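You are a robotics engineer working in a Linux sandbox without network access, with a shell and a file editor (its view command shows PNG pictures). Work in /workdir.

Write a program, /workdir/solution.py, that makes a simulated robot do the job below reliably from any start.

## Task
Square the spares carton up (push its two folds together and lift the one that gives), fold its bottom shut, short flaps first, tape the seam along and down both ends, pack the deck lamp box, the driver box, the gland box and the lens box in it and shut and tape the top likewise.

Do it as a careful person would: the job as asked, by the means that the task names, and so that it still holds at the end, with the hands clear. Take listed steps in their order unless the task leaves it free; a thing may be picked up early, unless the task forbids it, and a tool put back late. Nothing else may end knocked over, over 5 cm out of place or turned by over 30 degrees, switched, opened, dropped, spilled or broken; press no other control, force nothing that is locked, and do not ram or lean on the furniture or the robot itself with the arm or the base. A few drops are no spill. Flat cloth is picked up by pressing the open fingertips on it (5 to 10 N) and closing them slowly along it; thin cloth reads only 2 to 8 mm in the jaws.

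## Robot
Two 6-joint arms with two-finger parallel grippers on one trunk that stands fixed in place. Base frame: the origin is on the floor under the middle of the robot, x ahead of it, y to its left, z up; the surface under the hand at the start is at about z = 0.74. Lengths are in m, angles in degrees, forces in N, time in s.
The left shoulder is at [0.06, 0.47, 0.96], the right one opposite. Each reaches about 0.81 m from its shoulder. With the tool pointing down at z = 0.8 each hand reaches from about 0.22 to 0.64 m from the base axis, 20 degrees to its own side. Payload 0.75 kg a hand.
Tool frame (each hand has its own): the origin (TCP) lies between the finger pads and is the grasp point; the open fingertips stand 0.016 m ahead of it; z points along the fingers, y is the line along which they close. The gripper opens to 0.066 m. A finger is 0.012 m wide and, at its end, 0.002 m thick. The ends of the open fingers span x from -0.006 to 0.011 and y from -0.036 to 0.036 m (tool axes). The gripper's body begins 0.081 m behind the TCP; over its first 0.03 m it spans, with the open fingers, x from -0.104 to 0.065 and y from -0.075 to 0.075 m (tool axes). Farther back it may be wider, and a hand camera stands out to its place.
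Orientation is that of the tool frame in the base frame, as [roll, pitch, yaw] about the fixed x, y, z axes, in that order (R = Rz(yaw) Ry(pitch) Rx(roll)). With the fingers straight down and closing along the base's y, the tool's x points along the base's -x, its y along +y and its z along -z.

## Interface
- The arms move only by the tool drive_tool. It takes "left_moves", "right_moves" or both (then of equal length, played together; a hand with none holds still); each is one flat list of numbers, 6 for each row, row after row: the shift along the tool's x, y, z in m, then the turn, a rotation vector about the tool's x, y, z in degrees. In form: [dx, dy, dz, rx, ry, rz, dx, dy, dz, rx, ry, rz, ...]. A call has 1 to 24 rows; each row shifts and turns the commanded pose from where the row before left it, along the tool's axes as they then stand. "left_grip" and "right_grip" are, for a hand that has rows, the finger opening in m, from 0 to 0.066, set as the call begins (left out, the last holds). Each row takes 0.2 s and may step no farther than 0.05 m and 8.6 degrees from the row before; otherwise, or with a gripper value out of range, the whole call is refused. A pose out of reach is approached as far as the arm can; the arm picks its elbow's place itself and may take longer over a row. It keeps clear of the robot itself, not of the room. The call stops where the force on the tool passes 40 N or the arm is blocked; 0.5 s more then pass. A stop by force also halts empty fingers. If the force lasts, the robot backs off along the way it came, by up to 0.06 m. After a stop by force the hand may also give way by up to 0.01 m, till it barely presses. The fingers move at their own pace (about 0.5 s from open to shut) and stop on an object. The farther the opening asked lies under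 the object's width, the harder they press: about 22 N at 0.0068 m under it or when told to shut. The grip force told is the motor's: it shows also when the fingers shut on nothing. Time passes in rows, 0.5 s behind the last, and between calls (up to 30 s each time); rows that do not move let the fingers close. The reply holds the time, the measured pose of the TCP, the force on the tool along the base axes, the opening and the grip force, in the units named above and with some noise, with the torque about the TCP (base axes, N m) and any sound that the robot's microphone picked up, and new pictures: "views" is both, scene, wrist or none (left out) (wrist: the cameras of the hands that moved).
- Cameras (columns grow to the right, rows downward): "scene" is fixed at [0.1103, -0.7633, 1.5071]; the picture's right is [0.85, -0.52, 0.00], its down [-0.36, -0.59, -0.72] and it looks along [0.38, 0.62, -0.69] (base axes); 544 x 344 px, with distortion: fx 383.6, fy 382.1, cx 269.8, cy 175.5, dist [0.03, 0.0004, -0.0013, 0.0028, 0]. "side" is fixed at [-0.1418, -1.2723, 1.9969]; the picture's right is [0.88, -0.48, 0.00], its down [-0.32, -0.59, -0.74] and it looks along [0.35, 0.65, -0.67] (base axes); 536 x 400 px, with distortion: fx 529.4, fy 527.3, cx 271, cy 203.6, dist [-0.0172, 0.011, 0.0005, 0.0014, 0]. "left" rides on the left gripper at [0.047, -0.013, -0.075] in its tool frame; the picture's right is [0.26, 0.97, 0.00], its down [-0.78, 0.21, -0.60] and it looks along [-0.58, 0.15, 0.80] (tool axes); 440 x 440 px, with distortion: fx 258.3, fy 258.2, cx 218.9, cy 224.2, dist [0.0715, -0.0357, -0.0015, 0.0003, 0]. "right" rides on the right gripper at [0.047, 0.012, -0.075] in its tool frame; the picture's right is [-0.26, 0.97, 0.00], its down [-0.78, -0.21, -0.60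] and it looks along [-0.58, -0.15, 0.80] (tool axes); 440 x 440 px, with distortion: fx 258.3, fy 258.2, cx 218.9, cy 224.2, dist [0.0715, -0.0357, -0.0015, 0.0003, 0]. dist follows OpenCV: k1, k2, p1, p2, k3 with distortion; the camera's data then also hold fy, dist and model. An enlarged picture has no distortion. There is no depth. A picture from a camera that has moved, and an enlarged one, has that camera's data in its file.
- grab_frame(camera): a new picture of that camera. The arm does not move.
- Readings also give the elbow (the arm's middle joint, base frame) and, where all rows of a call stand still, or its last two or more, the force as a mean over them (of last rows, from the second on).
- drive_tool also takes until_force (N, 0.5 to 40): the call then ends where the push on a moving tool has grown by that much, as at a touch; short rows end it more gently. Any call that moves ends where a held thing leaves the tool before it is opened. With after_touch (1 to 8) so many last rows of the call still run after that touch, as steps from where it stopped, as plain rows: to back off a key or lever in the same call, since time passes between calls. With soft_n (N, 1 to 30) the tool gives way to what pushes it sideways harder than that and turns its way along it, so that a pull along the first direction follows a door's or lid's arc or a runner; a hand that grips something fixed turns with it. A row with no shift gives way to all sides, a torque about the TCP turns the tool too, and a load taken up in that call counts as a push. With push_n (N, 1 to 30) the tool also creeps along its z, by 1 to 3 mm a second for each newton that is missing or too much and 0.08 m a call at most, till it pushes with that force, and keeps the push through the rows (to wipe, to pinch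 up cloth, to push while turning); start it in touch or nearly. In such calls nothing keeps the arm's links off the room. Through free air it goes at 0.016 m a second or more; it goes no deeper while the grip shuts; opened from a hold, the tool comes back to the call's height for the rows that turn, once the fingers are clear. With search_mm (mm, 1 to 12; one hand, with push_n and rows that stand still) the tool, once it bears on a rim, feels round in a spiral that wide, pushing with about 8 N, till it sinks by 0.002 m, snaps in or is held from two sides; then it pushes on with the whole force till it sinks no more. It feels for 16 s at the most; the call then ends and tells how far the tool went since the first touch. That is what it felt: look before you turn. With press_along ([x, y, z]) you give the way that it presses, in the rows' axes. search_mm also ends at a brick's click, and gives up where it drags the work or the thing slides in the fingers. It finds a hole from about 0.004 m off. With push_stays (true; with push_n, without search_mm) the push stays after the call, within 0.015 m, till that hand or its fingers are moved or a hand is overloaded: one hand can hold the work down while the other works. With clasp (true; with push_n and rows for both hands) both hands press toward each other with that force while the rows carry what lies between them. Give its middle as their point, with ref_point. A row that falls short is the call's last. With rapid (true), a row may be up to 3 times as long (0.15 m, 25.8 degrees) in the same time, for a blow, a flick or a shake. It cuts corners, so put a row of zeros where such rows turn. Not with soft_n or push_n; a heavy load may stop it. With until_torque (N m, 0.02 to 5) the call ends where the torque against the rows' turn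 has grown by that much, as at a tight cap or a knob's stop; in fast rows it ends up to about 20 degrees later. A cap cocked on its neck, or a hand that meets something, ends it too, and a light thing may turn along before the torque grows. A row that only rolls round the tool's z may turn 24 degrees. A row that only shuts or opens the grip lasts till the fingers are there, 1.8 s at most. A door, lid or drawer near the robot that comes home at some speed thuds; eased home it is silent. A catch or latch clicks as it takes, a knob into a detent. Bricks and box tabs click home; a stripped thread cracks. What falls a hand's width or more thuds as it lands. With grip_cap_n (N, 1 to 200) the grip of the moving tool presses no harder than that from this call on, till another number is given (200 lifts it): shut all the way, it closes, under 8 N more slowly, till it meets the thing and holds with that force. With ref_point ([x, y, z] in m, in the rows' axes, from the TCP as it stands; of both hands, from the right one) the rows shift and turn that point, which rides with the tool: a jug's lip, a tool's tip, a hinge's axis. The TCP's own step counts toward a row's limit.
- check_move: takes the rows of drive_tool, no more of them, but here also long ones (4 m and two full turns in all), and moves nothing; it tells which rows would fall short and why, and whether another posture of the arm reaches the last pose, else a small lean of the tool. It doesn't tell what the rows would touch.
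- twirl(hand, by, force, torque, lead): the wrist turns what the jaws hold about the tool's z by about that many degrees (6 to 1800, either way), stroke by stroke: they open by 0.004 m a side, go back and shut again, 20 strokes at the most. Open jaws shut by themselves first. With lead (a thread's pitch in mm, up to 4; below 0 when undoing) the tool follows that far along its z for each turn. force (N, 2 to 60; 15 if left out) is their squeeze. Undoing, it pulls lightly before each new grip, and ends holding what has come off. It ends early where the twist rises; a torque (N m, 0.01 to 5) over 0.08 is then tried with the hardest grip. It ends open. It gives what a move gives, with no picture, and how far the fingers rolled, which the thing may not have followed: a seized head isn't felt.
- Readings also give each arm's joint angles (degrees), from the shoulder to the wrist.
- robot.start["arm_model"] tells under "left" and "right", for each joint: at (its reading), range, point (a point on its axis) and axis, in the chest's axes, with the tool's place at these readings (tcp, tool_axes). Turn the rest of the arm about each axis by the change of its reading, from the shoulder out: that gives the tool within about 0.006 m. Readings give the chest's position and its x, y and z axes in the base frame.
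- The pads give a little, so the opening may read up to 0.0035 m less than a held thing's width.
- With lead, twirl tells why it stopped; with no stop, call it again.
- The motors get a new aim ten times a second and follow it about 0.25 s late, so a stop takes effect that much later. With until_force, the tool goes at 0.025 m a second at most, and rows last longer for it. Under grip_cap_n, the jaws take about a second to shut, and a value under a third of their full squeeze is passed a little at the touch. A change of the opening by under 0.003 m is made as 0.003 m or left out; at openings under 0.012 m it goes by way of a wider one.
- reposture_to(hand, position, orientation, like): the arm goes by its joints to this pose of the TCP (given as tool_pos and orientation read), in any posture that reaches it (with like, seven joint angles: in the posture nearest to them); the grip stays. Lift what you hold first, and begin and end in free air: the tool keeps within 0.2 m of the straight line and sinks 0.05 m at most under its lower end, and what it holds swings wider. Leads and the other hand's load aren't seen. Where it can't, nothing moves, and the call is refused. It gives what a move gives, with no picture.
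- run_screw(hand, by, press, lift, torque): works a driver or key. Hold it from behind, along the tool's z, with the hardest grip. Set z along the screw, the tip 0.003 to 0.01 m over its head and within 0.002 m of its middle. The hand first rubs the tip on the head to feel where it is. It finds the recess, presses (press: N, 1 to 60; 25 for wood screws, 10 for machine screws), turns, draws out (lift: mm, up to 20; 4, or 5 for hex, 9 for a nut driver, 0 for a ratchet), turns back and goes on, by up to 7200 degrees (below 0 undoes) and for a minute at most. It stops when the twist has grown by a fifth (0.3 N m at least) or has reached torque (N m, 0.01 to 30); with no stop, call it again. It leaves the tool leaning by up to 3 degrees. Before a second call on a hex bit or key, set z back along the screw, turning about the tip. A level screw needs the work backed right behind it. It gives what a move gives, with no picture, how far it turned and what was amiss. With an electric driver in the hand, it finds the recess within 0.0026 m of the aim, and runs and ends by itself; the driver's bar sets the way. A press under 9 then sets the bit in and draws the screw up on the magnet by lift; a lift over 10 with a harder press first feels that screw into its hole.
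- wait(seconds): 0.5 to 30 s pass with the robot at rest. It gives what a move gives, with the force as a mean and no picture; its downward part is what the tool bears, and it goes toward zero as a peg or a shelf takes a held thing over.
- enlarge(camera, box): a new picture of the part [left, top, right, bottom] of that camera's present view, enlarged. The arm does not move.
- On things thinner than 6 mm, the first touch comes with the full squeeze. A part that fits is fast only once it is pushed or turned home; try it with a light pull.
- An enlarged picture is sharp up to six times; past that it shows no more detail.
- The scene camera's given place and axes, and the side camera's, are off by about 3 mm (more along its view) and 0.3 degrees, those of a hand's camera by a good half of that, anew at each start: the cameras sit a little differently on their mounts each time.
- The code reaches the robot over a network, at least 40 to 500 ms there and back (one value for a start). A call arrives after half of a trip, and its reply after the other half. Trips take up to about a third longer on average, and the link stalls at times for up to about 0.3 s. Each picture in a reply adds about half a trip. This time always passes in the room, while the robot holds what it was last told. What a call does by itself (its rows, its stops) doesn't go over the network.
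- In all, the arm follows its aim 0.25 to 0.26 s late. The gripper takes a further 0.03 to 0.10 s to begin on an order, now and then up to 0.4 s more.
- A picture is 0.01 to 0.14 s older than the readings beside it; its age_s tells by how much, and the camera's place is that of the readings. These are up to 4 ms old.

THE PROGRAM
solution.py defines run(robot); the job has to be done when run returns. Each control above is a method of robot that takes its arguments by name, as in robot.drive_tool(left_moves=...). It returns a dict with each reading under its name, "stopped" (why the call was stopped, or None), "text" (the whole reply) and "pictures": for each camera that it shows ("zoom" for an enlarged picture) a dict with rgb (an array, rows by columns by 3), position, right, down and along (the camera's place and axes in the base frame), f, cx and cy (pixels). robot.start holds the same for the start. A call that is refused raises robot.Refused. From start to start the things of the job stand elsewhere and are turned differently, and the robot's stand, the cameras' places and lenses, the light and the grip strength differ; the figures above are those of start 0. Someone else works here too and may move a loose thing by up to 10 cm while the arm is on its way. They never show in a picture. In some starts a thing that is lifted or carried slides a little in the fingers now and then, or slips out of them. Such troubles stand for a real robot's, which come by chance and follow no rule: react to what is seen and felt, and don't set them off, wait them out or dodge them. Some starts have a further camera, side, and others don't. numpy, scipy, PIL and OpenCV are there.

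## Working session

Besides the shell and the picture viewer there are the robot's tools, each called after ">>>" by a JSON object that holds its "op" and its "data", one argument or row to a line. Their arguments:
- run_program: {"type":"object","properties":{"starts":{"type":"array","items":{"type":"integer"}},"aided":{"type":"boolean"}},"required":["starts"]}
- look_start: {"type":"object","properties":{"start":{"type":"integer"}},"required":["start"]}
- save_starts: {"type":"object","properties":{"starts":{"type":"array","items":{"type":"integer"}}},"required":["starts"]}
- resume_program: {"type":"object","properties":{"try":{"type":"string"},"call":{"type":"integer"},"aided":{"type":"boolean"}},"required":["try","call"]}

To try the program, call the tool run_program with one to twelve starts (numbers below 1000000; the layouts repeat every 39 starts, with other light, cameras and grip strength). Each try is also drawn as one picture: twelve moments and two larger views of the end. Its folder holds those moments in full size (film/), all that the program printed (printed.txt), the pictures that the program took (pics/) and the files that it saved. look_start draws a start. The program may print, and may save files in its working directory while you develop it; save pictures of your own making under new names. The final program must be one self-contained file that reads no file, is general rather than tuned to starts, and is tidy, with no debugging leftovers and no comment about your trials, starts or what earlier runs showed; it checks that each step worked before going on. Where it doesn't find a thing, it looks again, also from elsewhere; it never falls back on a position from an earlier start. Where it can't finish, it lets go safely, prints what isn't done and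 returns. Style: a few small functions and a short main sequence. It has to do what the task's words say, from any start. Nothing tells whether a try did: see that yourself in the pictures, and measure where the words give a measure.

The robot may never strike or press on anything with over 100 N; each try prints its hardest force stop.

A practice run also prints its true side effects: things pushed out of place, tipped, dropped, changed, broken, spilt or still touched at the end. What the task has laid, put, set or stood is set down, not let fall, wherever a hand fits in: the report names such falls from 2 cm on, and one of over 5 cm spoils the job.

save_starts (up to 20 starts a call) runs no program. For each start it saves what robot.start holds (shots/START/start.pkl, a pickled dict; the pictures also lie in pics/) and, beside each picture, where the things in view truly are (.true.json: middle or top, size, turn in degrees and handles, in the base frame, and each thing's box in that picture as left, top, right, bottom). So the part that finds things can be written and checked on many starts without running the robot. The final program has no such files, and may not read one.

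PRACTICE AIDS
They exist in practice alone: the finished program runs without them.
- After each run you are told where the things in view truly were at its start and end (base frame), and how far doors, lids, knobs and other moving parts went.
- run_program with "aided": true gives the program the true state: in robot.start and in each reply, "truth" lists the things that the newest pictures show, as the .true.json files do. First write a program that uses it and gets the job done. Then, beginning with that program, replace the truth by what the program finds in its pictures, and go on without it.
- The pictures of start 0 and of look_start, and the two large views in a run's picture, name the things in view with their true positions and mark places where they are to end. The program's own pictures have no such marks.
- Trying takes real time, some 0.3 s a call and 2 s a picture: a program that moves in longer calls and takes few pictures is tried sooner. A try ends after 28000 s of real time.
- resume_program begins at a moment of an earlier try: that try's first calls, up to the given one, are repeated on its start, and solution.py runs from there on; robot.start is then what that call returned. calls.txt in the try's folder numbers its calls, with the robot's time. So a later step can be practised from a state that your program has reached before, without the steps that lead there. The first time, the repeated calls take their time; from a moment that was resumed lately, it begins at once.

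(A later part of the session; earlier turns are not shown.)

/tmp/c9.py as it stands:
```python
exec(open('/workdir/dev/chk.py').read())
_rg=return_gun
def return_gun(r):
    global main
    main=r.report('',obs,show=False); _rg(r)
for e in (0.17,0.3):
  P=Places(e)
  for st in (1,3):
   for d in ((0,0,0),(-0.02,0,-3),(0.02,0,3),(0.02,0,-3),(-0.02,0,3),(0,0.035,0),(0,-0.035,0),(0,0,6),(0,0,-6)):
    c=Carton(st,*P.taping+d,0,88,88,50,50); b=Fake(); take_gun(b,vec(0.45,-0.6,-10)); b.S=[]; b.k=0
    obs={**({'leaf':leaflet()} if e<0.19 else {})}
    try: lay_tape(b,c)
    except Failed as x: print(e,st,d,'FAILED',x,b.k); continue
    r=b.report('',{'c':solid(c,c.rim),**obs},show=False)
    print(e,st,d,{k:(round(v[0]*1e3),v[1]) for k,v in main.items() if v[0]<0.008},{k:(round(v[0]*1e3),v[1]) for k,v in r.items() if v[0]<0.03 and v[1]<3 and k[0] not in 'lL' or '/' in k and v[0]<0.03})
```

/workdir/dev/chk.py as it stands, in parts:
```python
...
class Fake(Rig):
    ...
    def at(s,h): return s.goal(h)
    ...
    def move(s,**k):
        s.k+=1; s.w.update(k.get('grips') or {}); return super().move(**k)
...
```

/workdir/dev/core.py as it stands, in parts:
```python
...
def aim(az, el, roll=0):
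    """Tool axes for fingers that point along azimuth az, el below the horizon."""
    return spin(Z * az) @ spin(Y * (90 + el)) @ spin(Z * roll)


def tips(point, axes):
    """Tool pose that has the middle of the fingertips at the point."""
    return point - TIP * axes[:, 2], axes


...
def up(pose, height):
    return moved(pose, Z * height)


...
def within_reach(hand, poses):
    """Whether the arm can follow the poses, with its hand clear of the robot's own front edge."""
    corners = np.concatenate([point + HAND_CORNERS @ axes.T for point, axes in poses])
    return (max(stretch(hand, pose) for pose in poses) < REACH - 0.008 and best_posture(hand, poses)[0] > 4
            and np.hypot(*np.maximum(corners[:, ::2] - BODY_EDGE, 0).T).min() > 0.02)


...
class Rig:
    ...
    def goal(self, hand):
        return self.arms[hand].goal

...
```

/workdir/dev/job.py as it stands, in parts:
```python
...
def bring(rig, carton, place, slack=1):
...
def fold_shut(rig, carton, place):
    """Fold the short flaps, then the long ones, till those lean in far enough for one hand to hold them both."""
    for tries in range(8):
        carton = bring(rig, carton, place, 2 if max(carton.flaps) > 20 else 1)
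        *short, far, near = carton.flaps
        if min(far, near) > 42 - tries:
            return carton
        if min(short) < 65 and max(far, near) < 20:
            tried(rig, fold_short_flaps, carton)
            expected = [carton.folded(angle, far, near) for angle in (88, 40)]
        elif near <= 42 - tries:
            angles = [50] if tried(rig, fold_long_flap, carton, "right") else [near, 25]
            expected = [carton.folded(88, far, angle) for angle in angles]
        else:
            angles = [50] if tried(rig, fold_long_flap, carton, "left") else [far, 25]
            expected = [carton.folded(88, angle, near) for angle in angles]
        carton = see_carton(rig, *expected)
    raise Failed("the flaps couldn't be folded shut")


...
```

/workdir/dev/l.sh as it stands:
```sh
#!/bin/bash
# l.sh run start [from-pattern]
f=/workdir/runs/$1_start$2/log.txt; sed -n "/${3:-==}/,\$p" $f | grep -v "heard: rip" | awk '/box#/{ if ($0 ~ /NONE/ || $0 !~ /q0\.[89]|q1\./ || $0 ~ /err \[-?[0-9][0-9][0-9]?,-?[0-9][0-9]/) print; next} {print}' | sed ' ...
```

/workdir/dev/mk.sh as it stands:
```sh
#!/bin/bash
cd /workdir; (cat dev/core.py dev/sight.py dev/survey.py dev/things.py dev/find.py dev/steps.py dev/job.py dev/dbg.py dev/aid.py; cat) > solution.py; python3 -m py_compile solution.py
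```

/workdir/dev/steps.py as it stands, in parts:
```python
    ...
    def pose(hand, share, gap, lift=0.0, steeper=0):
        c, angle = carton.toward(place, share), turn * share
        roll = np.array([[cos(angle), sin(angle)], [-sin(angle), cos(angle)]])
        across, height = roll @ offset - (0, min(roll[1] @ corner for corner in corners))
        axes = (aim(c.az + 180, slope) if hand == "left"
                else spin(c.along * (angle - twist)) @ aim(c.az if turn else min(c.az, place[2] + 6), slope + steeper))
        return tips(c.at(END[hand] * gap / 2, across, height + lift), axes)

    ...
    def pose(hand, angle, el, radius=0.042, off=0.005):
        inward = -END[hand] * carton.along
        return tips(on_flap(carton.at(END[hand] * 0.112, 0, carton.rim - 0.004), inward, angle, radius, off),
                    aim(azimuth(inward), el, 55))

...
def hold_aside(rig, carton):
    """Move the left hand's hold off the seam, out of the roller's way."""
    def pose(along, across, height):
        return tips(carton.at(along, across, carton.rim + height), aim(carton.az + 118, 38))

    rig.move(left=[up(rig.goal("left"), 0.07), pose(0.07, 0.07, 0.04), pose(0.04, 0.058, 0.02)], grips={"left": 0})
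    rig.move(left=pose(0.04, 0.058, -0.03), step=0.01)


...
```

```bash
cd /workdir/dev; python3 - <<'EOF'
def sub(f,a,b):
    s=open(f).read(); assert s.count(a)==1,(f,a,s.count(a)); open(f,'w').write(s.replace(a,b))
sub('steps.py','''    def pose(along, across, height):
        return tips(carton.at(along, across, carton.rim + height), aim(carton.az + 118, 38))

    rig.move(left=[up(rig.goal("left"), 0.07), pose(0.07, 0.07, 0.04), pose(0.04, 0.058, 0.02)], grips={"left": 0})
    rig.move(left=pose(0.04, 0.058, -0.03), step=0.01)
''','''    paths = [[tips(carton.at(along, across, carton.rim + height), aim(carton.az + turn, 38))
              for along, across, height in ((0.07, 0.07, 0.04), (0.04, 0.058, 0.02), (0.04, 0.058, -0.03))]
             for turn in range(118, 136, 3)]
    path = next((path for path in paths if within_reach("left", path)), paths[-1])
    rig.move(left=[up(rig.goal("left"), 0.07), *path[:2]], grips={"left": 0})
    rig.move(left=path[2], step=0.01)
''')
sub('job.py','''        carton = bring(rig, carton, place, 2 if max(carton.flaps) > 20 else 1)
        *short, far, near = carton.flaps
        if min(far, near) > 42 - tries:
            return carton
''','''        *short, far, near = carton.flaps
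        if min(far, near) > 42 - tries:
            return bring(rig, carton, place, 1.2)
        carton = bring(rig, carton, place, 2 if max(short) > 20 else 1)
''')
EOF
python3 /tmp/c9.py | grep -v "^0.3 3" | cut -c1-200; (echo "def run(robot): stages(robot,*ALL[9:12],lambda b:setattr(b,'quiet',False),ALL[12],lambda b:setattr(b,'quiet',True),ALL[13])") | ./mk.sh
```

```text
0.17 1 (0, 0, 0) {'r joint': (7, 1)} {}
0.17 1 (-0.02, 0, -3) FAILED a place is out of the right arm's reach 14
0.17 1 (0.02, 0, 3) {'r joint': (7, 1), 'gun-leaf': (5, 8)} {}
0.17 1 (0.02, 0, -3) {'r joint': (7, 1), 'Larm/gun': (3, 30)} {}
0.17 1 (-0.02, 0, 3) {'r joint': (7, 1)} {}
0.17 1 (0, 0.035, 0) {'r joint': (7, 1), 'Larm/gun': (6, 30)} {}
0.17 1 (0, -0.035, 0) {'r joint': (7, 1)} {}
0.17 1 (0, 0, 6) {'r joint': (7, 1)} {}
0.17 1 (0, 0, -6) {'r joint': (7, 1), 'Larm/gun': (1, 30)} {}
0.17 3 (0, 0, 0) {'r joint': (4, 14), 'Rhand-platform': (6, 23), 'gun-table': (1, 8), 'gun-leaf': (3, 8)} {}
0.17 3 (-0.02, 0, -3) {'r joint': (-4, 10), 'Rhand-platform': (-13, 14), 'gun-table': (1, 12), 'gun-platform': (7, 30)} {}
0.17 3 (0.02, 0, 3) {'r joint': (7, 1), 'Rtip-leaf': (-1, 8), 'Rhand-platform': (6, 23), 'gun-table': (1, 9), 'gun-leaf': (-20, 8)} {}
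0.17 3 (0.02, 0, -3) {'l joint': (6, 20), 'r joint': (5, 14), 'gun-table': (1, 10), 'gun-leaf': (-2, 8), 'Larm/gun': (1, 30)} {}
0.17 3 (-0.02, 0, 3) {'r joint': (3, 14), 'Rhand-platform': (6, 23), 'gun-table': (1, 9), 'gun-platform': (-17, 30)} {}
0.17 3 (0, 0.035, 0) {'r joint': (6, 9), 'Rhand-platform': (6, 23), 'gun-table': (1, 9), 'gun-leaf': (7, 8)} {}
0.17 3 (0, -0.035, 0) {'l joint': (6, 20), 'r joint': (3, 14), 'Rhand-platform': (6, 23), 'gun-table': (1, 9), 'gun-leaf': (0, 8)} {}
0.17 3 (0, 0, 6) {'r joint': (7, 1), 'Rtip-leaf': (4, 8), 'Rhand-platform': (6, 23), 'gun-table': (1, 10), 'gun-platform': (-9, 30), 'gun-leaf': (-19, 8)} {}
0.17 3 (0, 0, -6) {'l joint': (7, 20), 'r joint': (-2, 9), 'Rhand-platform': (-7, 14), 'gun-table': (1, 11), 'Larm/gun': (1, 30)} {}
0.3 1 (0, 0, 0) {'r joint': (7, 1)} {}
0.3 1 (-0.02, 0, -3) {'r joint': (7, 1)} {}
0.3 1 (0.02, 0, 3) {'r joint': (7, 1)} {}
0.3 1 (0.02, 0, -3) {'r joint': (7, 1)} {}
0.3 1 (-0.02, 0, 3) {'r joint': (7, 1)} {}
0.3 1 (0, 0.035, 0) {'r joint': (7, 1)} {}
0.3 1 (0, -0.035, 0) {'r joint': (7, 1)} {}
0.3 1 (0, 0, 6) {'r joint': (7, 1)} {}
0.3 1 (0, 0, -6) {'r joint': (7, 1), 'Larm/gun': (2, 30)} {}
```

>>> {"op": "resume_program", "data": {
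  "try": "082_start146",
  "call": 288,
  "aided": true
}}

```text
start 146: the program ran to its end; ended at 557 s after 24 calls; force stops 4, the hardest at 54 N; side effects: none; picture: runs/089_start146/film.png
truly, at the start (base frame, m): spares carton middle [0.361, -0.195, 0.742], turned -90.0 degrees; deck lamp box middle [0.286, -0.003, 0.761], turned 77.0 degrees; spares carton inside top [0.316, -0.195, 0.818], turned -90.0 degrees; driver box middle [0.422, 0.051, 0.755], turned 127.0 degrees; gland box middle [0.335, 0.192, 0.756], turned -134.0 degrees; lens box middle [0.241, 0.115, 0.753], turned -103.0 degrees; spares carton back wall middle [0.36, -0.345, 0.751], turned to 178.0 degrees (shut 90.0, open 0.0); spares carton back top flap middle [0.449, -0.345, 0.751], turned to 0.0 degrees (shut 90.0, open 0.0); spares carton right wall middle [0.36, -0.38, 0.744], turned to 2.0 degrees (shut 90.0, open 0.0); spares carton right top flap middle [0.445, -0.381, 0.744], turned to -0.0 degrees (shut 90.0, open 0.0); spares carton back bottom flap middle [0.271, -0.345, 0.751], turned to 0.0 degrees (shut 90.0, open 0.0); spares carton front top flap middle [0.449, -0.196, 0.742], turned to 0.0 degrees (shut 90.0, open 0.0); spares carton right bottom flap middle [0.275, -0.38, 0.744], turned to -0.0 degrees (shut 90.0, open 0.0); spares carton left wall middle [0.361, -0.16, 0.748], turned to 2.0 degrees (shut 90.0, open 0.0); spares carton left top flap middle [0.446, -0.16, 0.748], turned to 0.0 degrees (shut 90.0, open 0.0); spares carton front bottom flap middle [0.272, -0.195, 0.742], turned to 0.0 degrees (shut 90.0, open 0.0)
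truly, at the end (base frame, m): spares carton middle [0.344, -0.023, 0.742], turned -93.0 degrees; deck lamp box middle [0.284, 0.051, 0.77], turned -80.0 degrees; spares carton inside top [0.3, -0.02, 0.818], turned -93.0 degrees; driver box middle [0.366, 0.278, 0.755], turned 90.0 degrees; gland box middle [0.287, 0.281, 0.756], turned 180.0 degrees; lens box middle [0.531, 0.28, 0.753], turned -91.0 degrees; spares carton back bottom flap middle [0.248, -0.168, 0.751], turned to 0.3 degrees (shut 90.0, open 0.0); spares carton right bottom flap middle [0.25, -0.203, 0.744], turned to 0.1 degrees (shut 90.0, open 0.0); spares carton back wall middle [0.337, -0.172, 0.751], turned to 178.0 degrees (shut 90.0, open 0.0); spares carton right wall middle [0.335, -0.208, 0.744], turned to 2.0 degrees (shut 90.0, open 0.0); spares carton right top flap middle [0.42, -0.212, 0.744], turned to 0.1 degrees (shut 90.0, open 0.0); spares carton back top flap middle [0.425, -0.177, 0.751], turned to 0.3 degrees (shut 90.0, open 0.0); spares carton front bottom flap middle [0.256, -0.018, 0.742], turned to 0.0 degrees (shut 90.0, open 0.0); spares carton left bottom flap middle [0.262, 0.017, 0.748], turned to 0.4 degrees (shut 90.0, open 0.0); spares carton left wall middle [0.346, 0.012, 0.748], turned to 2.0 degrees (shut 90.0, open 0.0)
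truly, parts that move: spares carton back wall turns from 90 (shut) to 0 (open) degrees: 178 at the start, 175.2 to 178 on the way, 178 at the end; spares carton back top flap turns from 90 (shut) to 0 (open) degrees: 0 at the start, 0 to 0.3 on the way, 0.3 at the end; spares carton right wall turns from 90 (shut) to 0 (open) degrees: 2 at the start, 2 to 4.8 on the way, 2 at the end; spares carton right top flap turns from 90 (shut) to 0 (open) degrees: -0 at the start, -0 to 0.1 on the way, 0.1 at the end; spares carton back bottom flap turns from 90 (shut) to 0 (open) degrees: 0 at the start, 0 to 0.3 on the way, 0.3 at the end; spares carton front top flap turns from 90 (shut) to 0 (open) degrees: 0 at the start, 0 to 0.1 on the way, 0 at the end; spares carton right bottom flap turns from 90 (shut) to 0 (open) degrees: -0 at the start, -0 to 0.1 on the way, 0.1 at the end; spares carton left wall turns from 90 (shut) to 0 (open) degrees: 2 at the start, 2 to 4.8 on the way, 2 at the end
```

```bash
cd /workdir/dev; (echo "def run(robot): stages(robot,*ALL)") | ./mk.sh
```

```text
(no output)
```

>>> {"op": "run_program", "data": {
  "starts": [171,188,190,174],
  "aided": true
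}}

```text
start 171: the program ran to its end; ended at 977 s after 557 calls; force stops 0; side effects: none; picture: runs/090_start171/film.png
truly, at the start (base frame, m): spares carton middle [0.48, -0.175, 0.742], turned -90.0 degrees; deck lamp box middle [0.535, 0.166, 0.761], turned 38.0 degrees; spares carton inside top [0.435, -0.175, 0.818], turned -90.0 degrees; driver box middle [0.539, -0.014, 0.755], turned -96.0 degrees; gland box middle [0.376, 0.207, 0.756], turned -118.0 degrees; lens box middle [0.44, 0.045, 0.753], turned 56.0 degrees; spares carton back bottom flap middle [0.391, -0.325, 0.751], turned to 0.0 degrees (shut 90.0, open 0.0); spares carton front bottom flap middle [0.391, -0.175, 0.742], turned to 0.0 degrees (shut 90.0, open 0.0); spares carton left bottom flap middle [0.395, -0.14, 0.748], turned to 0.0 degrees (shut 90.0, open 0.0); spares carton right bottom flap middle [0.395, -0.36, 0.744], turned to -0.0 degrees (shut 90.0, open 0.0); spares carton back wall middle [0.48, -0.325, 0.751], turned to 178.0 degrees (shut 90.0, open 0.0); spares carton left wall middle [0.48, -0.14, 0.748], turned to 2.0 degrees (shut 90.0, open 0.0); spares carton right wall middle [0.48, -0.36, 0.744], turned to 2.0 degrees (shut 90.0, open 0.0); spares carton back top flap middle [0.569, -0.325, 0.751], turned to 0.0 degrees (shut 90.0, open 0.0); spares carton front top flap middle [0.569, -0.175, 0.742], turned to 0.0 degrees (shut 90.0, open 0.0); spares carton left top flap middle [0.565, -0.14, 0.748], turned to 0.0 degrees (shut 90.0, open 0.0)
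truly, at the end (base frame, m): spares carton middle [0.453, -0.067, 0.792], turned -64.0 degrees; deck lamp box middle [0.337, -0.104, 0.767], turned -152.0 degrees; spares carton inside top [0.384, -0.101, 0.748], turned -64.0 degrees; driver box middle [0.453, -0.166, 0.762], turned 28.0 degrees; gland box middle [0.408, -0.064, 0.762], turned -66.0 degrees; lens box middle [0.425, -0.116, 0.759], turned -153.0 degrees; spares carton back top flap middle [0.345, -0.127, 0.866], turned to 52.4 degrees (shut 90.0, open 0.0); spares carton left top flap middle [0.355, -0.037, 0.84], turned to 89.5 degrees (shut 90.0, open 0.0); spares carton left wall middle [0.336, -0.003, 0.792], turned to 87.6 degrees (shut 90.0, open 0.0); spares carton right top flap middle [0.417, -0.17, 0.84], turned to 88.7 degrees (shut 90.0, open 0.0); spares carton front top flap middle [0.427, -0.08, 0.867], turned to 50.9 degrees (shut 90.0, open 0.0); spares carton back wall middle [0.318, -0.14, 0.793], turned to 92.4 degrees (shut 90.0, open 0.0); spares carton right wall middle [0.435, -0.204, 0.792], turned to 87.6 degrees (shut 90.0, open 0.0); spares carton left bottom flap middle [0.354, -0.037, 0.746], turned to 89.7 degrees (shut 90.0, open 0.0); spares carton back bottom flap middle [0.352, -0.123, 0.742], turned to 89.9 degrees (shut 90.0, open 0.0); spares carton right bottom flap middle [0.417, -0.17, 0.746], turned to 89.7 degrees (shut 90.0, open 0.0)
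truly, parts that move: spares carton back bottom flap turns from 90 (shut) to 0 (open) degrees: 0 at the start, 0 to 90.4 on the way, 89.9 at the end; spares carton front bottom flap turns from 90 (shut) to 0 (open) degrees: 0 at the start, 0 to 90.3 on the way, 89.9 at the end; spares carton left bottom flap turns from 90 (shut) to 0 (open) degrees: 0 at the start, -10 to 148.5 on the way, 89.7 at the end; spares carton right bottom flap turns from 90 (shut) to 0 (open) degrees: -0 at the start, -10.3 to 152.8 on the way, 89.7 at the end; spares carton back wall turns from 90 (shut) to 0 (open) degrees: 178 at the start, 45 to 178 on the way, 92.4 at the end; spares carton left wall turns from 90 (shut) to 0 (open) degrees: 2 at the start, 2 to 135 on the way, 87.6 at the end; spares carton right wall turns from 90 (shut) to 0 (open) degrees: 2 at the start, 2 to 135 on the way, 87.6 at the end; spares carton back top flap turns from 90 (shut) to 0 (open) degrees: 0 at the start, 0 to 90.3 on the way, 52.4 at the end
Broke off: a move was cut short (stopped in row 1 (right hand): the arm was blocked; the commanded pose is now the measured one).

start 188: the program ran to its end; ended at 1163 s after 565 calls; force stops 0; side effects: none; picture: runs/090_start188/film.png
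truly, at the start (base frame, m): spares carton middle [0.447, -0.157, 0.742], turned -83.0 degrees; deck lamp box middle [0.496, 0.138, 0.761], turned 96.0 degrees; spares carton inside top [0.403, -0.162, 0.818], turned -83.0 degrees; driver box middle [0.637, 0.247, 0.755], turned 37.0 degrees; gland box middle [0.405, 0.18, 0.756], turned -146.0 degrees; lens box middle [0.511, 0.032, 0.753], turned -110.0 degrees; spares carton back wall middle [0.466, -0.306, 0.751], turned to 178.0 degrees (shut 90.0, open 0.0); spares carton back bottom flap middle [0.378, -0.317, 0.751], turned to 0.0 degrees (shut 90.0, open 0.0); spares carton front bottom flap middle [0.359, -0.168, 0.742], turned to 0.0 degrees (shut 90.0, open 0.0); spares carton left wall middle [0.443, -0.122, 0.748], turned to 2.0 degrees (shut 90.0, open 0.0); spares carton left bottom flap middle [0.359, -0.132, 0.748], turned to 0.0 degrees (shut 90.0, open 0.0); spares carton back top flap middle [0.554, -0.295, 0.751], turned to 0.0 degrees (shut 90.0, open 0.0); spares carton front top flap middle [0.535, -0.146, 0.742], turned to 0.0 degrees (shut 90.0, open 0.0); spares carton left top flap middle [0.527, -0.112, 0.748], turned to 0.0 degrees (shut 90.0, open 0.0); red tape gun middle [0.587, -0.514, 0.769], turned 32.0 degrees
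truly, at the end (base frame, m): spares carton middle [0.437, -0.064, 0.792], turned -57.0 degrees; deck lamp box middle [0.327, -0.112, 0.767], turned -146.0 degrees; spares carton inside top [0.372, -0.106, 0.748], turned -57.0 degrees; driver box middle [0.442, -0.164, 0.762], turned 33.0 degrees; gland box middle [0.386, -0.068, 0.762], turned -61.0 degrees; lens box middle [0.41, -0.117, 0.759], turned 34.0 degrees; spares carton left top flap middle [0.335, -0.045, 0.838], turned to 92.3 degrees (shut 90.0, open 0.0); spares carton right top flap middle [0.412, -0.171, 0.839], turned to 90.4 degrees (shut 90.0, open 0.0); spares carton left wall middle [0.313, -0.014, 0.792], turned to 87.5 degrees (shut 90.0, open 0.0); spares carton right wall middle [0.434, -0.203, 0.792], turned to 87.5 degrees (shut 90.0, open 0.0); spares carton back top flap middle [0.343, -0.132, 0.843], turned to 90.0 degrees (shut 90.0, open 0.0); spares carton front top flap middle [0.404, -0.085, 0.843], turned to 90.4 degrees (shut 90.0, open 0.0); red tape gun middle [0.594, -0.519, 0.769], turned 30.0 degrees; spares carton left bottom flap middle [0.335, -0.045, 0.745], turned to 89.7 degrees (shut 90.0, open 0.0); spares carton back wall middle [0.311, -0.152, 0.792], turned to 92.5 degrees (shut 90.0, open 0.0); spares carton back bottom flap middle [0.343, -0.132, 0.742], turned to 90.0 degrees (shut 90.0, open 0.0)
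truly, parts that move: spares carton back wall turns from 90 (shut) to 0 (open) degrees: 178 at the start, 45 to 178 on the way, 92.5 at the end; spares carton back bottom flap turns from 90 (shut) to 0 (open) degrees: 0 at the start, 0 to 90.4 on the way, 90 at the end; spares carton front bottom flap turns from 90 (shut) to 0 (open) degrees: 0 at the start, 0 to 90.4 on the way, 90 at the end; spares carton left wall turns from 90 (shut) to 0 (open) degrees: 2 at the start, 2 to 135 on the way, 87.5 at the end; spares carton left bottom flap turns from 90 (shut) to 0 (open) degrees: 0 at the start, -11.1 to 152.8 on the way, 89.7 at the end; spares carton back top flap turns from 90 (shut) to 0 (open) degrees: 0 at the start, -0.2 to 90.4 on the way, 90 at the end; spares carton front top flap turns from 90 (shut) to 0 (open) degrees: 0 at the start, -0.3 to 90.4 on the way, 90.4 at the end; spares carton left top flap turns from 90 (shut) to 0 (open) degrees: 0 at the start, -12.2 to 152.4 on the way, 92.3 at the end
Broke off: the fingers missed the deck lamp box.

start 190: the program ran to its end; ended at 1080 s after 607 calls; force stops 0; side effects: none; picture: runs/090_start190/film.png
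truly, at the start (base frame, m): spares carton middle [0.485, -0.167, 0.742], turned -89.0 degrees; deck lamp box middle [0.269, 0.015, 0.761], turned -114.0 degrees; spares carton inside top [0.441, -0.168, 0.818], turned -89.0 degrees; driver box middle [0.298, 0.187, 0.755], turned -112.0 degrees; gland box middle [0.515, 0.129, 0.756], turned 15.0 degrees; lens box middle [0.631, 0.069, 0.753], turned 157.0 degrees; spares carton front bottom flap middle [0.396, -0.169, 0.742], turned to 0.0 degrees (shut 90.0, open 0.0); spares carton left bottom flap middle [0.4, -0.134, 0.748], turned to 0.0 degrees (shut 90.0, open 0.0); spares carton back bottom flap middle [0.399, -0.319, 0.751], turned to 0.0 degrees (shut 90.0, open 0.0); spares carton right bottom flap middle [0.403, -0.354, 0.744], turned to -0.0 degrees (shut 90.0, open 0.0); spares carton left wall middle [0.485, -0.132, 0.748], turned to 2.0 degrees (shut 90.0, open 0.0); spares carton back wall middle [0.488, -0.317, 0.751], turned to 178.0 degrees (shut 90.0, open 0.0); spares carton right wall middle [0.488, -0.353, 0.744], turned to 2.0 degrees (shut 90.0, open 0.0); spares carton left top flap middle [0.569, -0.131, 0.748], turned to 0.0 degrees (shut 90.0, open 0.0); spares carton front top flap middle [0.574, -0.166, 0.742], turned to 0.0 degrees (shut 90.0, open 0.0); spares carton back top flap middle [0.577, -0.316, 0.751], turned to 0.0 degrees (shut 90.0, open 0.0)
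truly, at the end (base frame, m): spares carton middle [0.404, -0.088, 0.792], turned -67.0 degrees; deck lamp box middle [0.295, -0.115, 0.767], turned 24.0 degrees; spares carton inside top [0.333, -0.117, 0.748], turned -67.0 degrees; driver box middle [0.39, -0.189, 0.762], turned 25.0 degrees; gland box middle [0.351, -0.089, 0.762], turned 112.0 degrees; lens box middle [0.366, -0.138, 0.759], turned -156.0 degrees; spares carton left top flap middle [0.307, -0.051, 0.838], turned to 91.1 degrees (shut 90.0, open 0.0); spares carton right top flap middle [0.361, -0.189, 0.839], turned to 90.2 degrees (shut 90.0, open 0.0); spares carton left wall middle [0.291, -0.017, 0.792], turned to 87.5 degrees (shut 90.0, open 0.0); spares carton right wall middle [0.377, -0.223, 0.792], turned to 87.5 degrees (shut 90.0, open 0.0); spares carton front top flap middle [0.368, -0.102, 0.843], turned to 90.3 degrees (shut 90.0, open 0.0); spares carton back top flap middle [0.3, -0.138, 0.843], turned to 90.0 degrees (shut 90.0, open 0.0); spares carton left bottom flap middle [0.307, -0.051, 0.745], turned to 89.7 degrees (shut 90.0, open 0.0); spares carton back wall middle [0.264, -0.152, 0.792], turned to 92.5 degrees (shut 90.0, open 0.0); red tape gun middle [0.471, -0.584, 0.769], turned -11.0 degrees; spares carton front bottom flap middle [0.368, -0.102, 0.742], turned to 90.0 degrees (shut 90.0, open 0.0)
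truly, parts that move: spares carton front bottom flap turns from 90 (shut) to 0 (open) degrees: 0 at the start, 0 to 90.3 on the way, 90 at the end; spares carton left bottom flap turns from 90 (shut) to 0 (open) degrees: 0 at the start, -10.8 to 149.8 on the way, 89.7 at the end; spares carton back bottom flap turns from 90 (shut) to 0 (open) degrees: 0 at the start, 0 to 90.3 on the way, 90 at the end; spares carton right bottom flap turns from 90 (shut) to 0 (open) degrees: -0 at the start, -9.2 to 150.8 on the way, 89.7 at the end; spares carton left wall turns from 90 (shut) to 0 (open) degrees: 2 at the start, 2 to 135 on the way, 87.5 at the end; spares carton back wall turns from 90 (shut) to 0 (open) degrees: 178 at the start, 45 to 178 on the way, 92.5 at the end; spares carton right wall turns from 90 (shut) to 0 (open) degrees: 2 at the start, 2 to 135 on the way, 87.5 at the end; spares carton left top flap turns from 90 (shut) to 0 (open) degrees: 0 at the start, -10 to 151 on the way, 91.1 at the end
Broke off: a move was cut short (stopped in row 24 (right hand): the arm was blocked; the commanded pose is now the measured one).

start 174: the program ran to its end; ended at 1392 s after 714 calls; force stops 0; side effects: none; picture: runs/090_start174/film.png
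truly, at the start (base frame, m): spares carton middle [0.272, -0.229, 0.742], turned -87.0 degrees; deck lamp box middle [0.364, -0.045, 0.761], turned -86.0 degrees; spares carton inside top [0.228, -0.232, 0.818], turned -87.0 degrees; driver box middle [0.327, 0.072, 0.755], turned 25.0 degrees; gland box middle [0.392, 0.168, 0.756], turned 170.0 degrees; lens box middle [0.528, 0.045, 0.753], turned -59.0 degrees; leaflet middle [0.593, -0.267, 0.873], turned -92.0 degrees; spares carton back top flap middle [0.369, -0.374, 0.751], turned to 0.0 degrees (shut 90.0, open 0.0); spares carton right top flap middle [0.367, -0.409, 0.744], turned to -0.0 degrees (shut 90.0, open 0.0); spares carton back wall middle [0.281, -0.379, 0.751], turned to 178.0 degrees (shut 90.0, open 0.0); spares carton front top flap middle [0.361, -0.224, 0.742], turned to 0.0 degrees (shut 90.0, open 0.0); spares carton left top flap middle [0.355, -0.189, 0.748], turned to 0.0 degrees (shut 90.0, open 0.0); red tape gun middle [0.384, -0.612, 0.769], turned -9.0 degrees; spares carton left wall middle [0.27, -0.194, 0.748], turned to 2.0 degrees (shut 90.0, open 0.0); spares carton back bottom flap middle [0.192, -0.384, 0.751], turned to 0.0 degrees (shut 90.0, open 0.0); spares carton front bottom flap middle [0.183, -0.234, 0.742], turned to 0.0 degrees (shut 90.0, open 0.0)
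truly, at the end (base frame, m): spares carton middle [0.391, -0.07, 0.792], turned -67.0 degrees; deck lamp box middle [0.278, -0.097, 0.767], turned 115.0 degrees; spares carton inside top [0.32, -0.099, 0.748], turned -67.0 degrees; driver box middle [0.384, -0.168, 0.762], turned 26.0 degrees; gland box middle [0.349, -0.063, 0.762], turned -69.0 degrees; lens box middle [0.361, -0.117, 0.759], turned 23.0 degrees; spares carton left top flap middle [0.294, -0.034, 0.839], turned to 90.6 degrees (shut 90.0, open 0.0); spares carton right top flap middle [0.348, -0.171, 0.839], turned to 90.1 degrees (shut 90.0, open 0.0); spares carton left wall middle [0.277, 0.001, 0.792], turned to 87.6 degrees (shut 90.0, open 0.0); spares carton right wall middle [0.364, -0.205, 0.792], turned to 87.6 degrees (shut 90.0, open 0.0); spares carton front top flap middle [0.355, -0.084, 0.843], turned to 90.3 degrees (shut 90.0, open 0.0); leaflet middle [0.593, -0.268, 0.873], turned -92.0 degrees; spares carton back top flap middle [0.287, -0.12, 0.843], turned to 89.9 degrees (shut 90.0, open 0.0); spares carton left bottom flap middle [0.294, -0.034, 0.745], turned to 89.7 degrees (shut 90.0, open 0.0); spares carton back wall middle [0.251, -0.135, 0.792], turned to 92.4 degrees (shut 90.0, open 0.0); red tape gun middle [0.375, -0.618, 0.769], turned -10.0 degrees
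truly, parts that move: spares carton back top flap turns from 90 (shut) to 0 (open) degrees: 0 at the start, -1.3 to 90.3 on the way, 89.9 at the end; spares carton right top flap turns from 90 (shut) to 0 (open) degrees: -0 at the start, -10.2 to 143.6 on the way, 90.1 at the end; spares carton back wall turns from 90 (shut) to 0 (open) degrees: 178 at the start, 45 to 178 on the way, 92.4 at the end; spares carton front top flap turns from 90 (shut) to 0 (open) degrees: 0 at the start, -1.5 to 90.4 on the way, 90.3 at the end; spares carton left top flap turns from 90 (shut) to 0 (open) degrees: 0 at the start, -11.3 to 150.1 on the way, 90.6 at the end; spares carton left wall turns from 90 (shut) to 0 (open) degrees: 2 at the start, 2 to 135 on the way, 87.6 at the end; spares carton back bottom flap turns from 90 (shut) to 0 (open) degrees: 0 at the start, 0 to 90.3 on the way, 90 at the end; spares carton front bottom flap turns from 90 (shut) to 0 (open) degrees: 0 at the start, 0 to 90.3 on the way, 90 at the end
Broke off: the fingers missed the lens box.
Broke off: a move was cut short (stopped in row 1 (right hand): the arm was blocked; the commanded pose is now the measured one).
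Broke off: a move was cut short (stopped in row 2 (right hand): the arm was blocked; the commanded pose is now the measured one).
Broke off: a move was cut short (stopped in row 24 (right hand): the arm was blocked; the commanded pose is now the measured one).
```

```bash
cd /workdir; dev/l.sh 090 171 "== bring"; dev/l.sh 090 174 "== bring"
```

```text
== bring after call 154 t 244.6
 >#154 t245 slide
  carton#163 1 [375,-103] 120.4 [ 5  4 -2 -1] q0.81 err [2,-4] -1.2 | rw 89
== fold_shut after call 163 t 260.2
 >#163 t260 fold_short_flaps
  carton#176 1 [377,-106] 120.6 [88 88 -3 -2] q0.86 err [4,-6] -0.9 | lbf 90 rbf 93 rw 90
 >#176 t290 fold_long_flap right
  carton#198 1 [380,-102] 117.6 [88 88 -1 54] q0.92 err [3,-4] -1.0 | fbf 53 lbf 90 rbf 92 rw 87
 >#198 t329 fold_long_flap left
  carton#222 1 [381,-100] 117.7 [88 88 50 53] q0.92 err [1,-4] -0.9 | bbf 53 fbf 53 lbf 90 rbf 92 rw 88
 >#222 t371 carry
  carton#232 1 [389,-102] 124.0 [86 86 52 30] q0.91 err [2,-3] -0.8 | bbf 52 fbf 53 lbf 90 rbf 92 rw 87
 >#232 t386 carry
  carton#242 1 [387,-104] 123.9 [86 85 52 31] q0.92 err [2,-4] -0.9 | bbf 52 fbf 52 lbf 90 rbf 92 rw 87
 >#242 t402 carry
  carton#252 1 [385,-105] 123.9 [86 85 52 52] q0.94 err [2,-4] -1.0 | bbf 52 fbf 52 lbf 90 rbf 92 rw 87
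== tape after call 252 t 419.5
  gun#254  [500,-590] 9 q0.89 err [-4,-4] -1
 >#254 t423 take_gun
  gun#256 hover [502,-591] 9 q0.75 err [-2,-5] -1
 >#261 t441 lay_tape
  held#268 [-45,-18,-6] el97 q0.65 true [-44,-13,-1] el96 [-3,-8,-2] w22.0
  off#274 6 seam -2/0.26 tape 4/0.82 true [-173,6,32] -0
  off#276 1 seam -2/0.27 tape -1/0.81 true [-172,1,34] 1
  off#286 9 seam -2/0.27 tape 7/0.76 true [-100,9,18] -2
  off#288 3 seam -2/0.28 tape 0/0.77 true [-103,0,19] 1
#299 R[246,149,925] e[0,0,0] F[0,-1,-3] w24 stopped in row 1 (right hand): the arm was blocked;  | bbf 90 fbf 90 lbf 90 rbf 92 rw 87 c[0.318,-0.143,0.866] y-55 t90
  CLEAR a move was cut short (stopped in row 1 (right hand): the arm was blocked; )
   ! leeway left -360
  nudges -127/-46, -124/-46, -121/-46, -118/-46, -115/-46r, -100/7, -100/-4r | across 4 0 -2 -1 -2 1 0 10 0 1 3 4 5 -3
  gun#313  [496,-594] 9 q0.90 err [-4,-3] -0
  carton#318 1 [385,-106] 123.9 [86 88 90 90] q0.88 err [2,-4] -0.9 | bbf 90 fbf 90 lbf 90 rbf 92 rw 87
  taped#321 True [1. 1. 1.]
== turn_over after call 321 t 552.1
 >#321 t552 tumble
  carton#334 2 [418,-62] 94.7 3 q0.70 err [3,-5] -0.7 | bbf 90 fbf 90 lbf 90 rbf 92 rw 87
 >#334 t585 tumble
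  carton#347 3 [403,-38] 95.2 [ 7  3 -1  1] q0.75 err [0,-2] -0.5 | bbf 90 fbf 90 lbf 90 rbf 90 rw 88
== bring after call 347 t 616.5
 >#347 t616 slide
  carton#356 3 [396,34] 98.9 [ 4  4  0 -6] q0.91 err [1,-3] -0.9 | bbf 90 fbf 90 lbf 90 rbf 90 rw 88
== pack_boxes after call 356 t 632.0
  box#359 deck  [425,288] 175 q0.70 err [1,3] -6 t0
 >#359 t637 pack deck lamp box
  carton#374 3 [396,34] 98.9 [ 3  4 -1 -6] q0.92 err [1,-4] -0.9 | bbf 90 fbf 90 lbf 90 rbf 90 rw 88
  box#377 driv  [553,288] 87 q0.68 err [3,3] -4 t0
 >#377 t671 pack driver box
  carton#393 3 [396,34] 98.9 [ 2  4 -1 -6] q0.91 err [1,-4] -0.9 | bbf 90 fbf 90 lbf 90 rbf 90 rw 88
 >#396 t701 pack gland box
  carton#412 3 [396,34] 99.0 [ 2  4 -1  2] q0.92 err [1,-4] -0.8 | bbf 90 fbf 90 lbf 90 rbf 90 rw 88
 >#415 t737 pack lens box
  carton#429 3 [396,34] 98.9 [ 3  4 -1  2] q0.93 err [1,-4] -0.8 | bbf 90 fbf 90 lbf 90 rbf 90 rw 88
  inside#432 4 [0.079 0.018 0.052 0.041]
== <lambda> after call 432 t 764.5
    deck [21,-43,27] -1 5
    driv [-85,33,22] 1 0
    glan [26,37,22] -3 5
    lens [-30,29,20] -1 8
== bring after call 432 t 764.5
 >#432 t764 slide
  carton#441 3 [380,-105] 119.6 [4 6 0 1] q0.78 err [1,-4] -1.3 | bbf 90 fbf 90 lbf 90 rbf 90 rw 88
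== fold_shut after call 441 t 781.2
 >#441 t781 fold_short_flaps
  carton#454 3 [382,-106] 119.8 [88 88 -2 -1] q0.88 err [3,-5] -1.3 | bbf 90 fbf 90 lbf 90 ltf 90 rbf 90 rtf 87 rw 88
 >#454 t813 fold_long_flap right
  carton#476 3 [381,-104] 119.5 [88 88 -1 54] q0.96 err [2,-5] -1.1 | bbf 90 btf 53 fbf 90 lbf 90 ltf 90 rbf 90 rtf 89 rw 88
 >#476 t854 fold_long_flap left
  carton#503 3 [383,-101] 118.1 [88 88 52 55] q0.93 err [1,-3] -1.3 | bbf 90 btf 53 fbf 90 ftf 51 lbf 90 ltf 90 rbf 90 rtf 89 rw 88
 >#503 t897 carry
  carton#513 3 [389,-103] 118.3 [88 88 52 55] q0.94 err [1,-3] -1.2 | bbf 90 btf 52 fbf 90 ftf 51 lbf 90 ltf 90 rbf 90 rtf 89 rw 88
 >#513 t912 carry
  carton#523 3 [396,-98] 118.3 [88 88 51 55] q0.93 err [1,-3] -1.0 | bbf 90 btf 52 fbf 90 ftf 51 lbf 90 ltf 90 rbf 90 rtf 89 rw 88
 >#523 t928 carry
  carton#533 3 [391,-104] 115.5 [88 88 51 55] q0.95 err [0,-3] -1.1 | bbf 90 btf 52 fbf 90 ftf 51 lbf 90 ltf 90 rbf 90 rtf 89 rw 88
 >#533 t945 carry
  carton#543 3 [386,-106] 115.2 [88 88 51 56] q0.94 err [1,-3] -1.0 | bbf 90 btf 52 fbf 90 ftf 51 lbf 90 ltf 90 rbf 90 rtf 89 rw 88
 >#543 t961 carry
  carton#553 3 [386,-107] 114.9 [88 88 52 55] q0.95 err [1,-3] -1.3 | bbf 90 btf 52 fbf 90 ftf 51 lbf 90 ltf 90 rbf 90 rtf 89 rw 88
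s fold_shut bring <run_path>.Failed: the carton couldn't be slid into place 
== bring after call 152 t 268.5
 >#152 t268 slide
  carton#161 1 [323,-130] 115.2 [ 7  4  0 -1] q0.87 err [-2,-5] -1.4 | rw 87
 >#161 t286 slide
  carton#170 1 [314,-122] 112.8 [ 8  5  1 -1] q0.90 err [-2,-4] -1.2 | rw 90
== fold_shut after call 170 t 301.2
 >#170 t301 fold_short_flaps
  carton#183 1 [314,-123] 112.9 [88 88 -2 -1] q0.84 err [-2,-5] -1.4 | lbf 92 rbf 90 rw 89
 >#183 t334 fold_long_flap right
  carton#207 1 [320,-116] 110.7 [88 88  0 50] q0.86 err [-2,-5] -1.3 | fbf 51 ftf 2 lbf 92 rbf 90 rw 87
 >#207 t378 fold_long_flap left
  carton#234 1 [320,-117] 110.5 [88 88 53 30] q0.82 err [-2,-5] -1.3 | bbf 53 btf 2 fbf 51 lbf 92 rbf 90 rw 87
 >#234 t425 fold_long_flap right
  carton#254 1 [320,-117] 110.6 [88 88 46 50] q0.88 err [-3,-5] -1.4 | bbf 53 fbf 51 lbf 92 rbf 90 rw 87
== tape after call 254 t 464.6
  gun#256  [380,-614] -11 q0.87 err [-4,-2] -2
 >#256 t469 take_gun
  gun#258 hover [381,-618] -11 q0.75 err [-3,-6] -2
 >#263 t485 lay_tape
  held#269 [-44,-18,-10] el102 q0.51 true [-41,-12,3] el103 [-1,-12,-1] w21.9
  off#275 0 seam -1/0.34 tape 0/0.82 true [-173,3,37] 0
  off#284 13 seam -2/0.36 tape 11/0.75 true [-104,14,24] -3
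  off#286 0 seam -2/0.35 tape -3/0.78 true [-102,2,22] 1
#297 R[249,164,923] e[0,0,0] F[-1,-7,-4] w26 stopped in row 1 (right hand): the arm was blocked;  | bbf 90 fbf 90 lbf 92 rbf 90 rw 87 c[0.247,-0.127,0.866] y-68 t90
  CLEAR a move was cut short (stopped in row 1 (right hand): the arm was blocked; )
   ! leeway left -360
  nudges -127/-46, -124/-46, -121/-46, -118/-46r, -100/7, -100/-4r, 30/-6 | across 4 2 4 5 14 3 2 4 2 3 2
  gun#311  [379,-618] -11 q0.87 err [-5,-2] -1
  carton#316 1 [318,-111] 110.7 [88 88 90 90] q0.86 err [-2,-5] -1.7 | bbf 90 fbf 90 lbf 92 rbf 90 rw 87
  taped#319 False [1. 0. 1.]
  gun#321  [379,-618] -12 q0.87 err [-5,-2] -2
 >#321 t609 take_gun
  gun#323 hover [380,-622] -12 q0.74 err [-4,-6] -2
 >#328 t625 lay_tape
  held#334 [-44,-18,-11] el101 q0.55 true [-41,-12,1] el102 [-2,-9,-3] w21.9
  off#340 -1 seam -3/0.03 tape 0/0.82 true [-174,1,37] 1
  off#350 13 seam 0/0.04 tape 12/0.71 true [-100,18,24] -4
  off#352 1 seam 6/0.03 tape 1/0.80 true [-104,4,21] 0
#362 R[248,172,909] e[0,0,0] F[1,-2,-3] w24 stopped in row 2 (right hand): the arm was blocked;  | bbf 90 fbf 90 lbf 92 lw 87 c[0.248,-0.131,0.866] y-68 t90
  CLEAR a move was cut short (stopped in row 2 (right hand): the arm was blocked; )
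   ! leeway left -360
#364 R[219,155,877] e[0,0,0] F[0,3,-2] w24 stopped in row 6 (right hand): the arm was blocked;  | bbf 90 fbf 90 lbf 92 lw 87 c[0.254,-0.146,0.866] y-65 t90
  nudges -127/-46, -124/-46, -121/-46, -118/-46, -115/-46r, -99/7, -99/-4r | across 1 -2 2 1 4 3 5 17 18 5 4 5 2 3
  gun#376  [378,-617] -11 q0.87 err [-5,-1] -2
  carton#381 1 [322,-122] 113.8 [88 88 90 90] q0.87 err [-2,-6] -1.4 | bbf 90 fbf 90 lbf 92 rbf 90 rw 87
  taped#384 False [1.   0.12 1.  ]
  gun#386  [378,-618] -11 q0.86 err [-5,-2] -2
 >#386 t749 take_gun
  gun#388 hover [379,-622] -11 q0.74 err [-4,-6] -2
 >#393 t765 lay_tape
  held#399 [-42,-18,-10] el100 q0.61 true [-40,-13,2] el101 [0,-9,0] w21.9
  off#405 -4 seam -6/0.05 tape -3/0.83 true [-176,1,34] 1
  off#415 12 seam -2/0.05 tape 11/0.70 true [-103,17,23] -4
  off#417 2 seam 10/0.04 tape 0/0.76 true [-103,5,20] -0
#427 R[236,158,928] e[0,0,0] F[0,-2,-3] w23 stopped in row 24 (right hand): the arm was blocked;  | bbf 90 fbf 90 lbf 92 lw 87 c[0.253,-0.146,0.866] y-65 t90
  CLEAR a move was cut short (stopped in row 24 (right hand): the arm was blocked; )
   ! leeway left -360
  nudges -127/-46, -124/-46, -121/-46, -118/-46, -115/-46r, -100/7, -100/-3r, 30/-5 | across 1 -2 0 1 2 16 17 7 6 5 2 3 2
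  gun#441  [377,-617] -11 q0.86 err [-4,-2] -2
  carton#446 1 [323,-124] 114.3 [88 88 90 90] q0.86 err [-2,-7] -1.7 | bbf 90 fbf 90 lbf 92 rbf 90 rw 87
  taped#449 True [1. 1. 1.]
== turn_over after call 449 t 881.8
 >#449 t882 tumble
  carton#462 2 [357,-64] 91.2 2 q0.69 err [0,-10] -1.9 | bbf 90 fbf 90 lbf 91 rbf 90 rw 87
 >#462 t916 tumble
  carton#475 3 [340,-40] 91.6 [ 7  5  0 -1] q0.79 err [-2,-5] -1.7 | bbf 90 fbf 90 lbf 90 rbf 90 rw 87
== bring after call 475 t 951.5
 >#475 t952 slide
  carton#484 3 [335,33] 99.3 [ 7  5  1 -1] q0.90 err [-1,-5] -1.8 | bbf 90 fbf 90 lbf 90 rbf 90 rw 88
== pack_boxes after call 484 t 967.5
 >#487 t973 pack deck lamp box
  carton#502 3 [335,33] 98.9 [ 6  5 -1 -4] q0.91 err [-1,-6] -1.6 | bbf 90 fbf 90 lbf 90 rbf 90 rw 88
 >#505 t1009 pack driver box
  carton#520 3 [335,34] 98.8 [ 7  5  0 -5] q0.92 err [-1,-5] -1.7 | bbf 90 fbf 90 lbf 90 rbf 90 rw 88
 >#523 t1041 pack gland box
  carton#538 3 [336,33] 99.0 [ 6  4 -1  2] q0.92 err [-1,-6] -1.6 | bbf 90 fbf 90 lbf 90 rbf 90 rw 88
 >#541 t1075 pack lens box
  carton#556 3 [336,33] 98.9 [6 4 0 2] q0.92 err [-1,-6] -1.6 | bbf 90 fbf 90 lbf 90 rbf 90 rw 88
  inside#559 4 [0.087 0.044 0.065 0.064]
== <lambda> after call 559 t 1105.3
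    deck [22,-38,27] 0 6
    driv [-85,32,22] 3 0
    glan [27,41,22] -3 5
    lens [-30,31,20] 0 8
== bring after call 559 t 1105.3
 >#559 t1105 slide
  carton#568 3 [318,-124] 111.5 [4 6 1 0] q0.85 err [-2,-6] -1.4 | bbf 90 fbf 90 lbf 90 rbf 90 rw 88
== fold_shut after call 568 t 1121.9
 >#568 t1122 fold_short_flaps
  carton#581 3 [321,-124] 111.4 [88 88 -1 -1] q0.87 err [0,-5] -1.5 | bbf 90 fbf 90 lbf 90 ltf 91 rbf 90 rtf 87 rw 88
 >#581 t1155 fold_long_flap right
  carton#604 3 [324,-123] 112.4 [88 88  0 49] q0.93 err [-1,-7] -1.6 | bbf 90 btf 49 fbf 90 lbf 90 ltf 91 rbf 90 rtf 89 rw 88
 >#604 t1199 fold_long_flap left
  carton#631 3 [323,-123] 112.6 [88 88 54 51] q0.95 err [-1,-6] -1.6 | bbf 90 btf 49 fbf 90 ftf 53 lbf 90 ltf 91 rbf 90 rtf 89 rw 88
== tape after call 631 t 1246.4
  gun#633  [377,-617] -11 q0.86 err [-4,-2] -2
 >#633 t1250 take_gun
  gun#635 hover [378,-621] -11 q0.75 err [-3,-6] -2
 >#640 t1266 lay_tape
  held#646 [-46,-18,-10] el98 q0.67 true [-40,-13,2] el99 [2,-10,-4] w21.9
  off#652 -2 seam -3/0.38 tape -4/0.80 true [-180,-2,37] 1
  off#664 14 seam -3/0.38 tape 10/0.73 true [-101,17,27] -4
  off#666 1 seam -3/0.39 tape -3/0.78 true [-99,1,25] 1
  ends heard: snap, rip, snap
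  nudges -127/-46, -124/-46, -121/-46, -118/-46, -115/-46, -112/-46r, -95/7, -95/-6r, -95/-10, -50/-12, 100/-13 w25.3, 94/-13r w26.0 | across -2 0 1 -0 3 4 16 17 2 -0 3 5 3 1 -1 3 1 -2 12
  gun#695  [371,-619] -12 q0.86 err [-4,-1] -2
  carton#699 3 [320,-108] 111.3 [88 88 80 80] q0.93 err [0,-6] -1.5 | bbf 90 btf 90 fbf 90 ftf 90 lbf 90 ltf 91 rbf 90 rtf 90 rw 88
  taped#702 True [1. 1. 1.]
```

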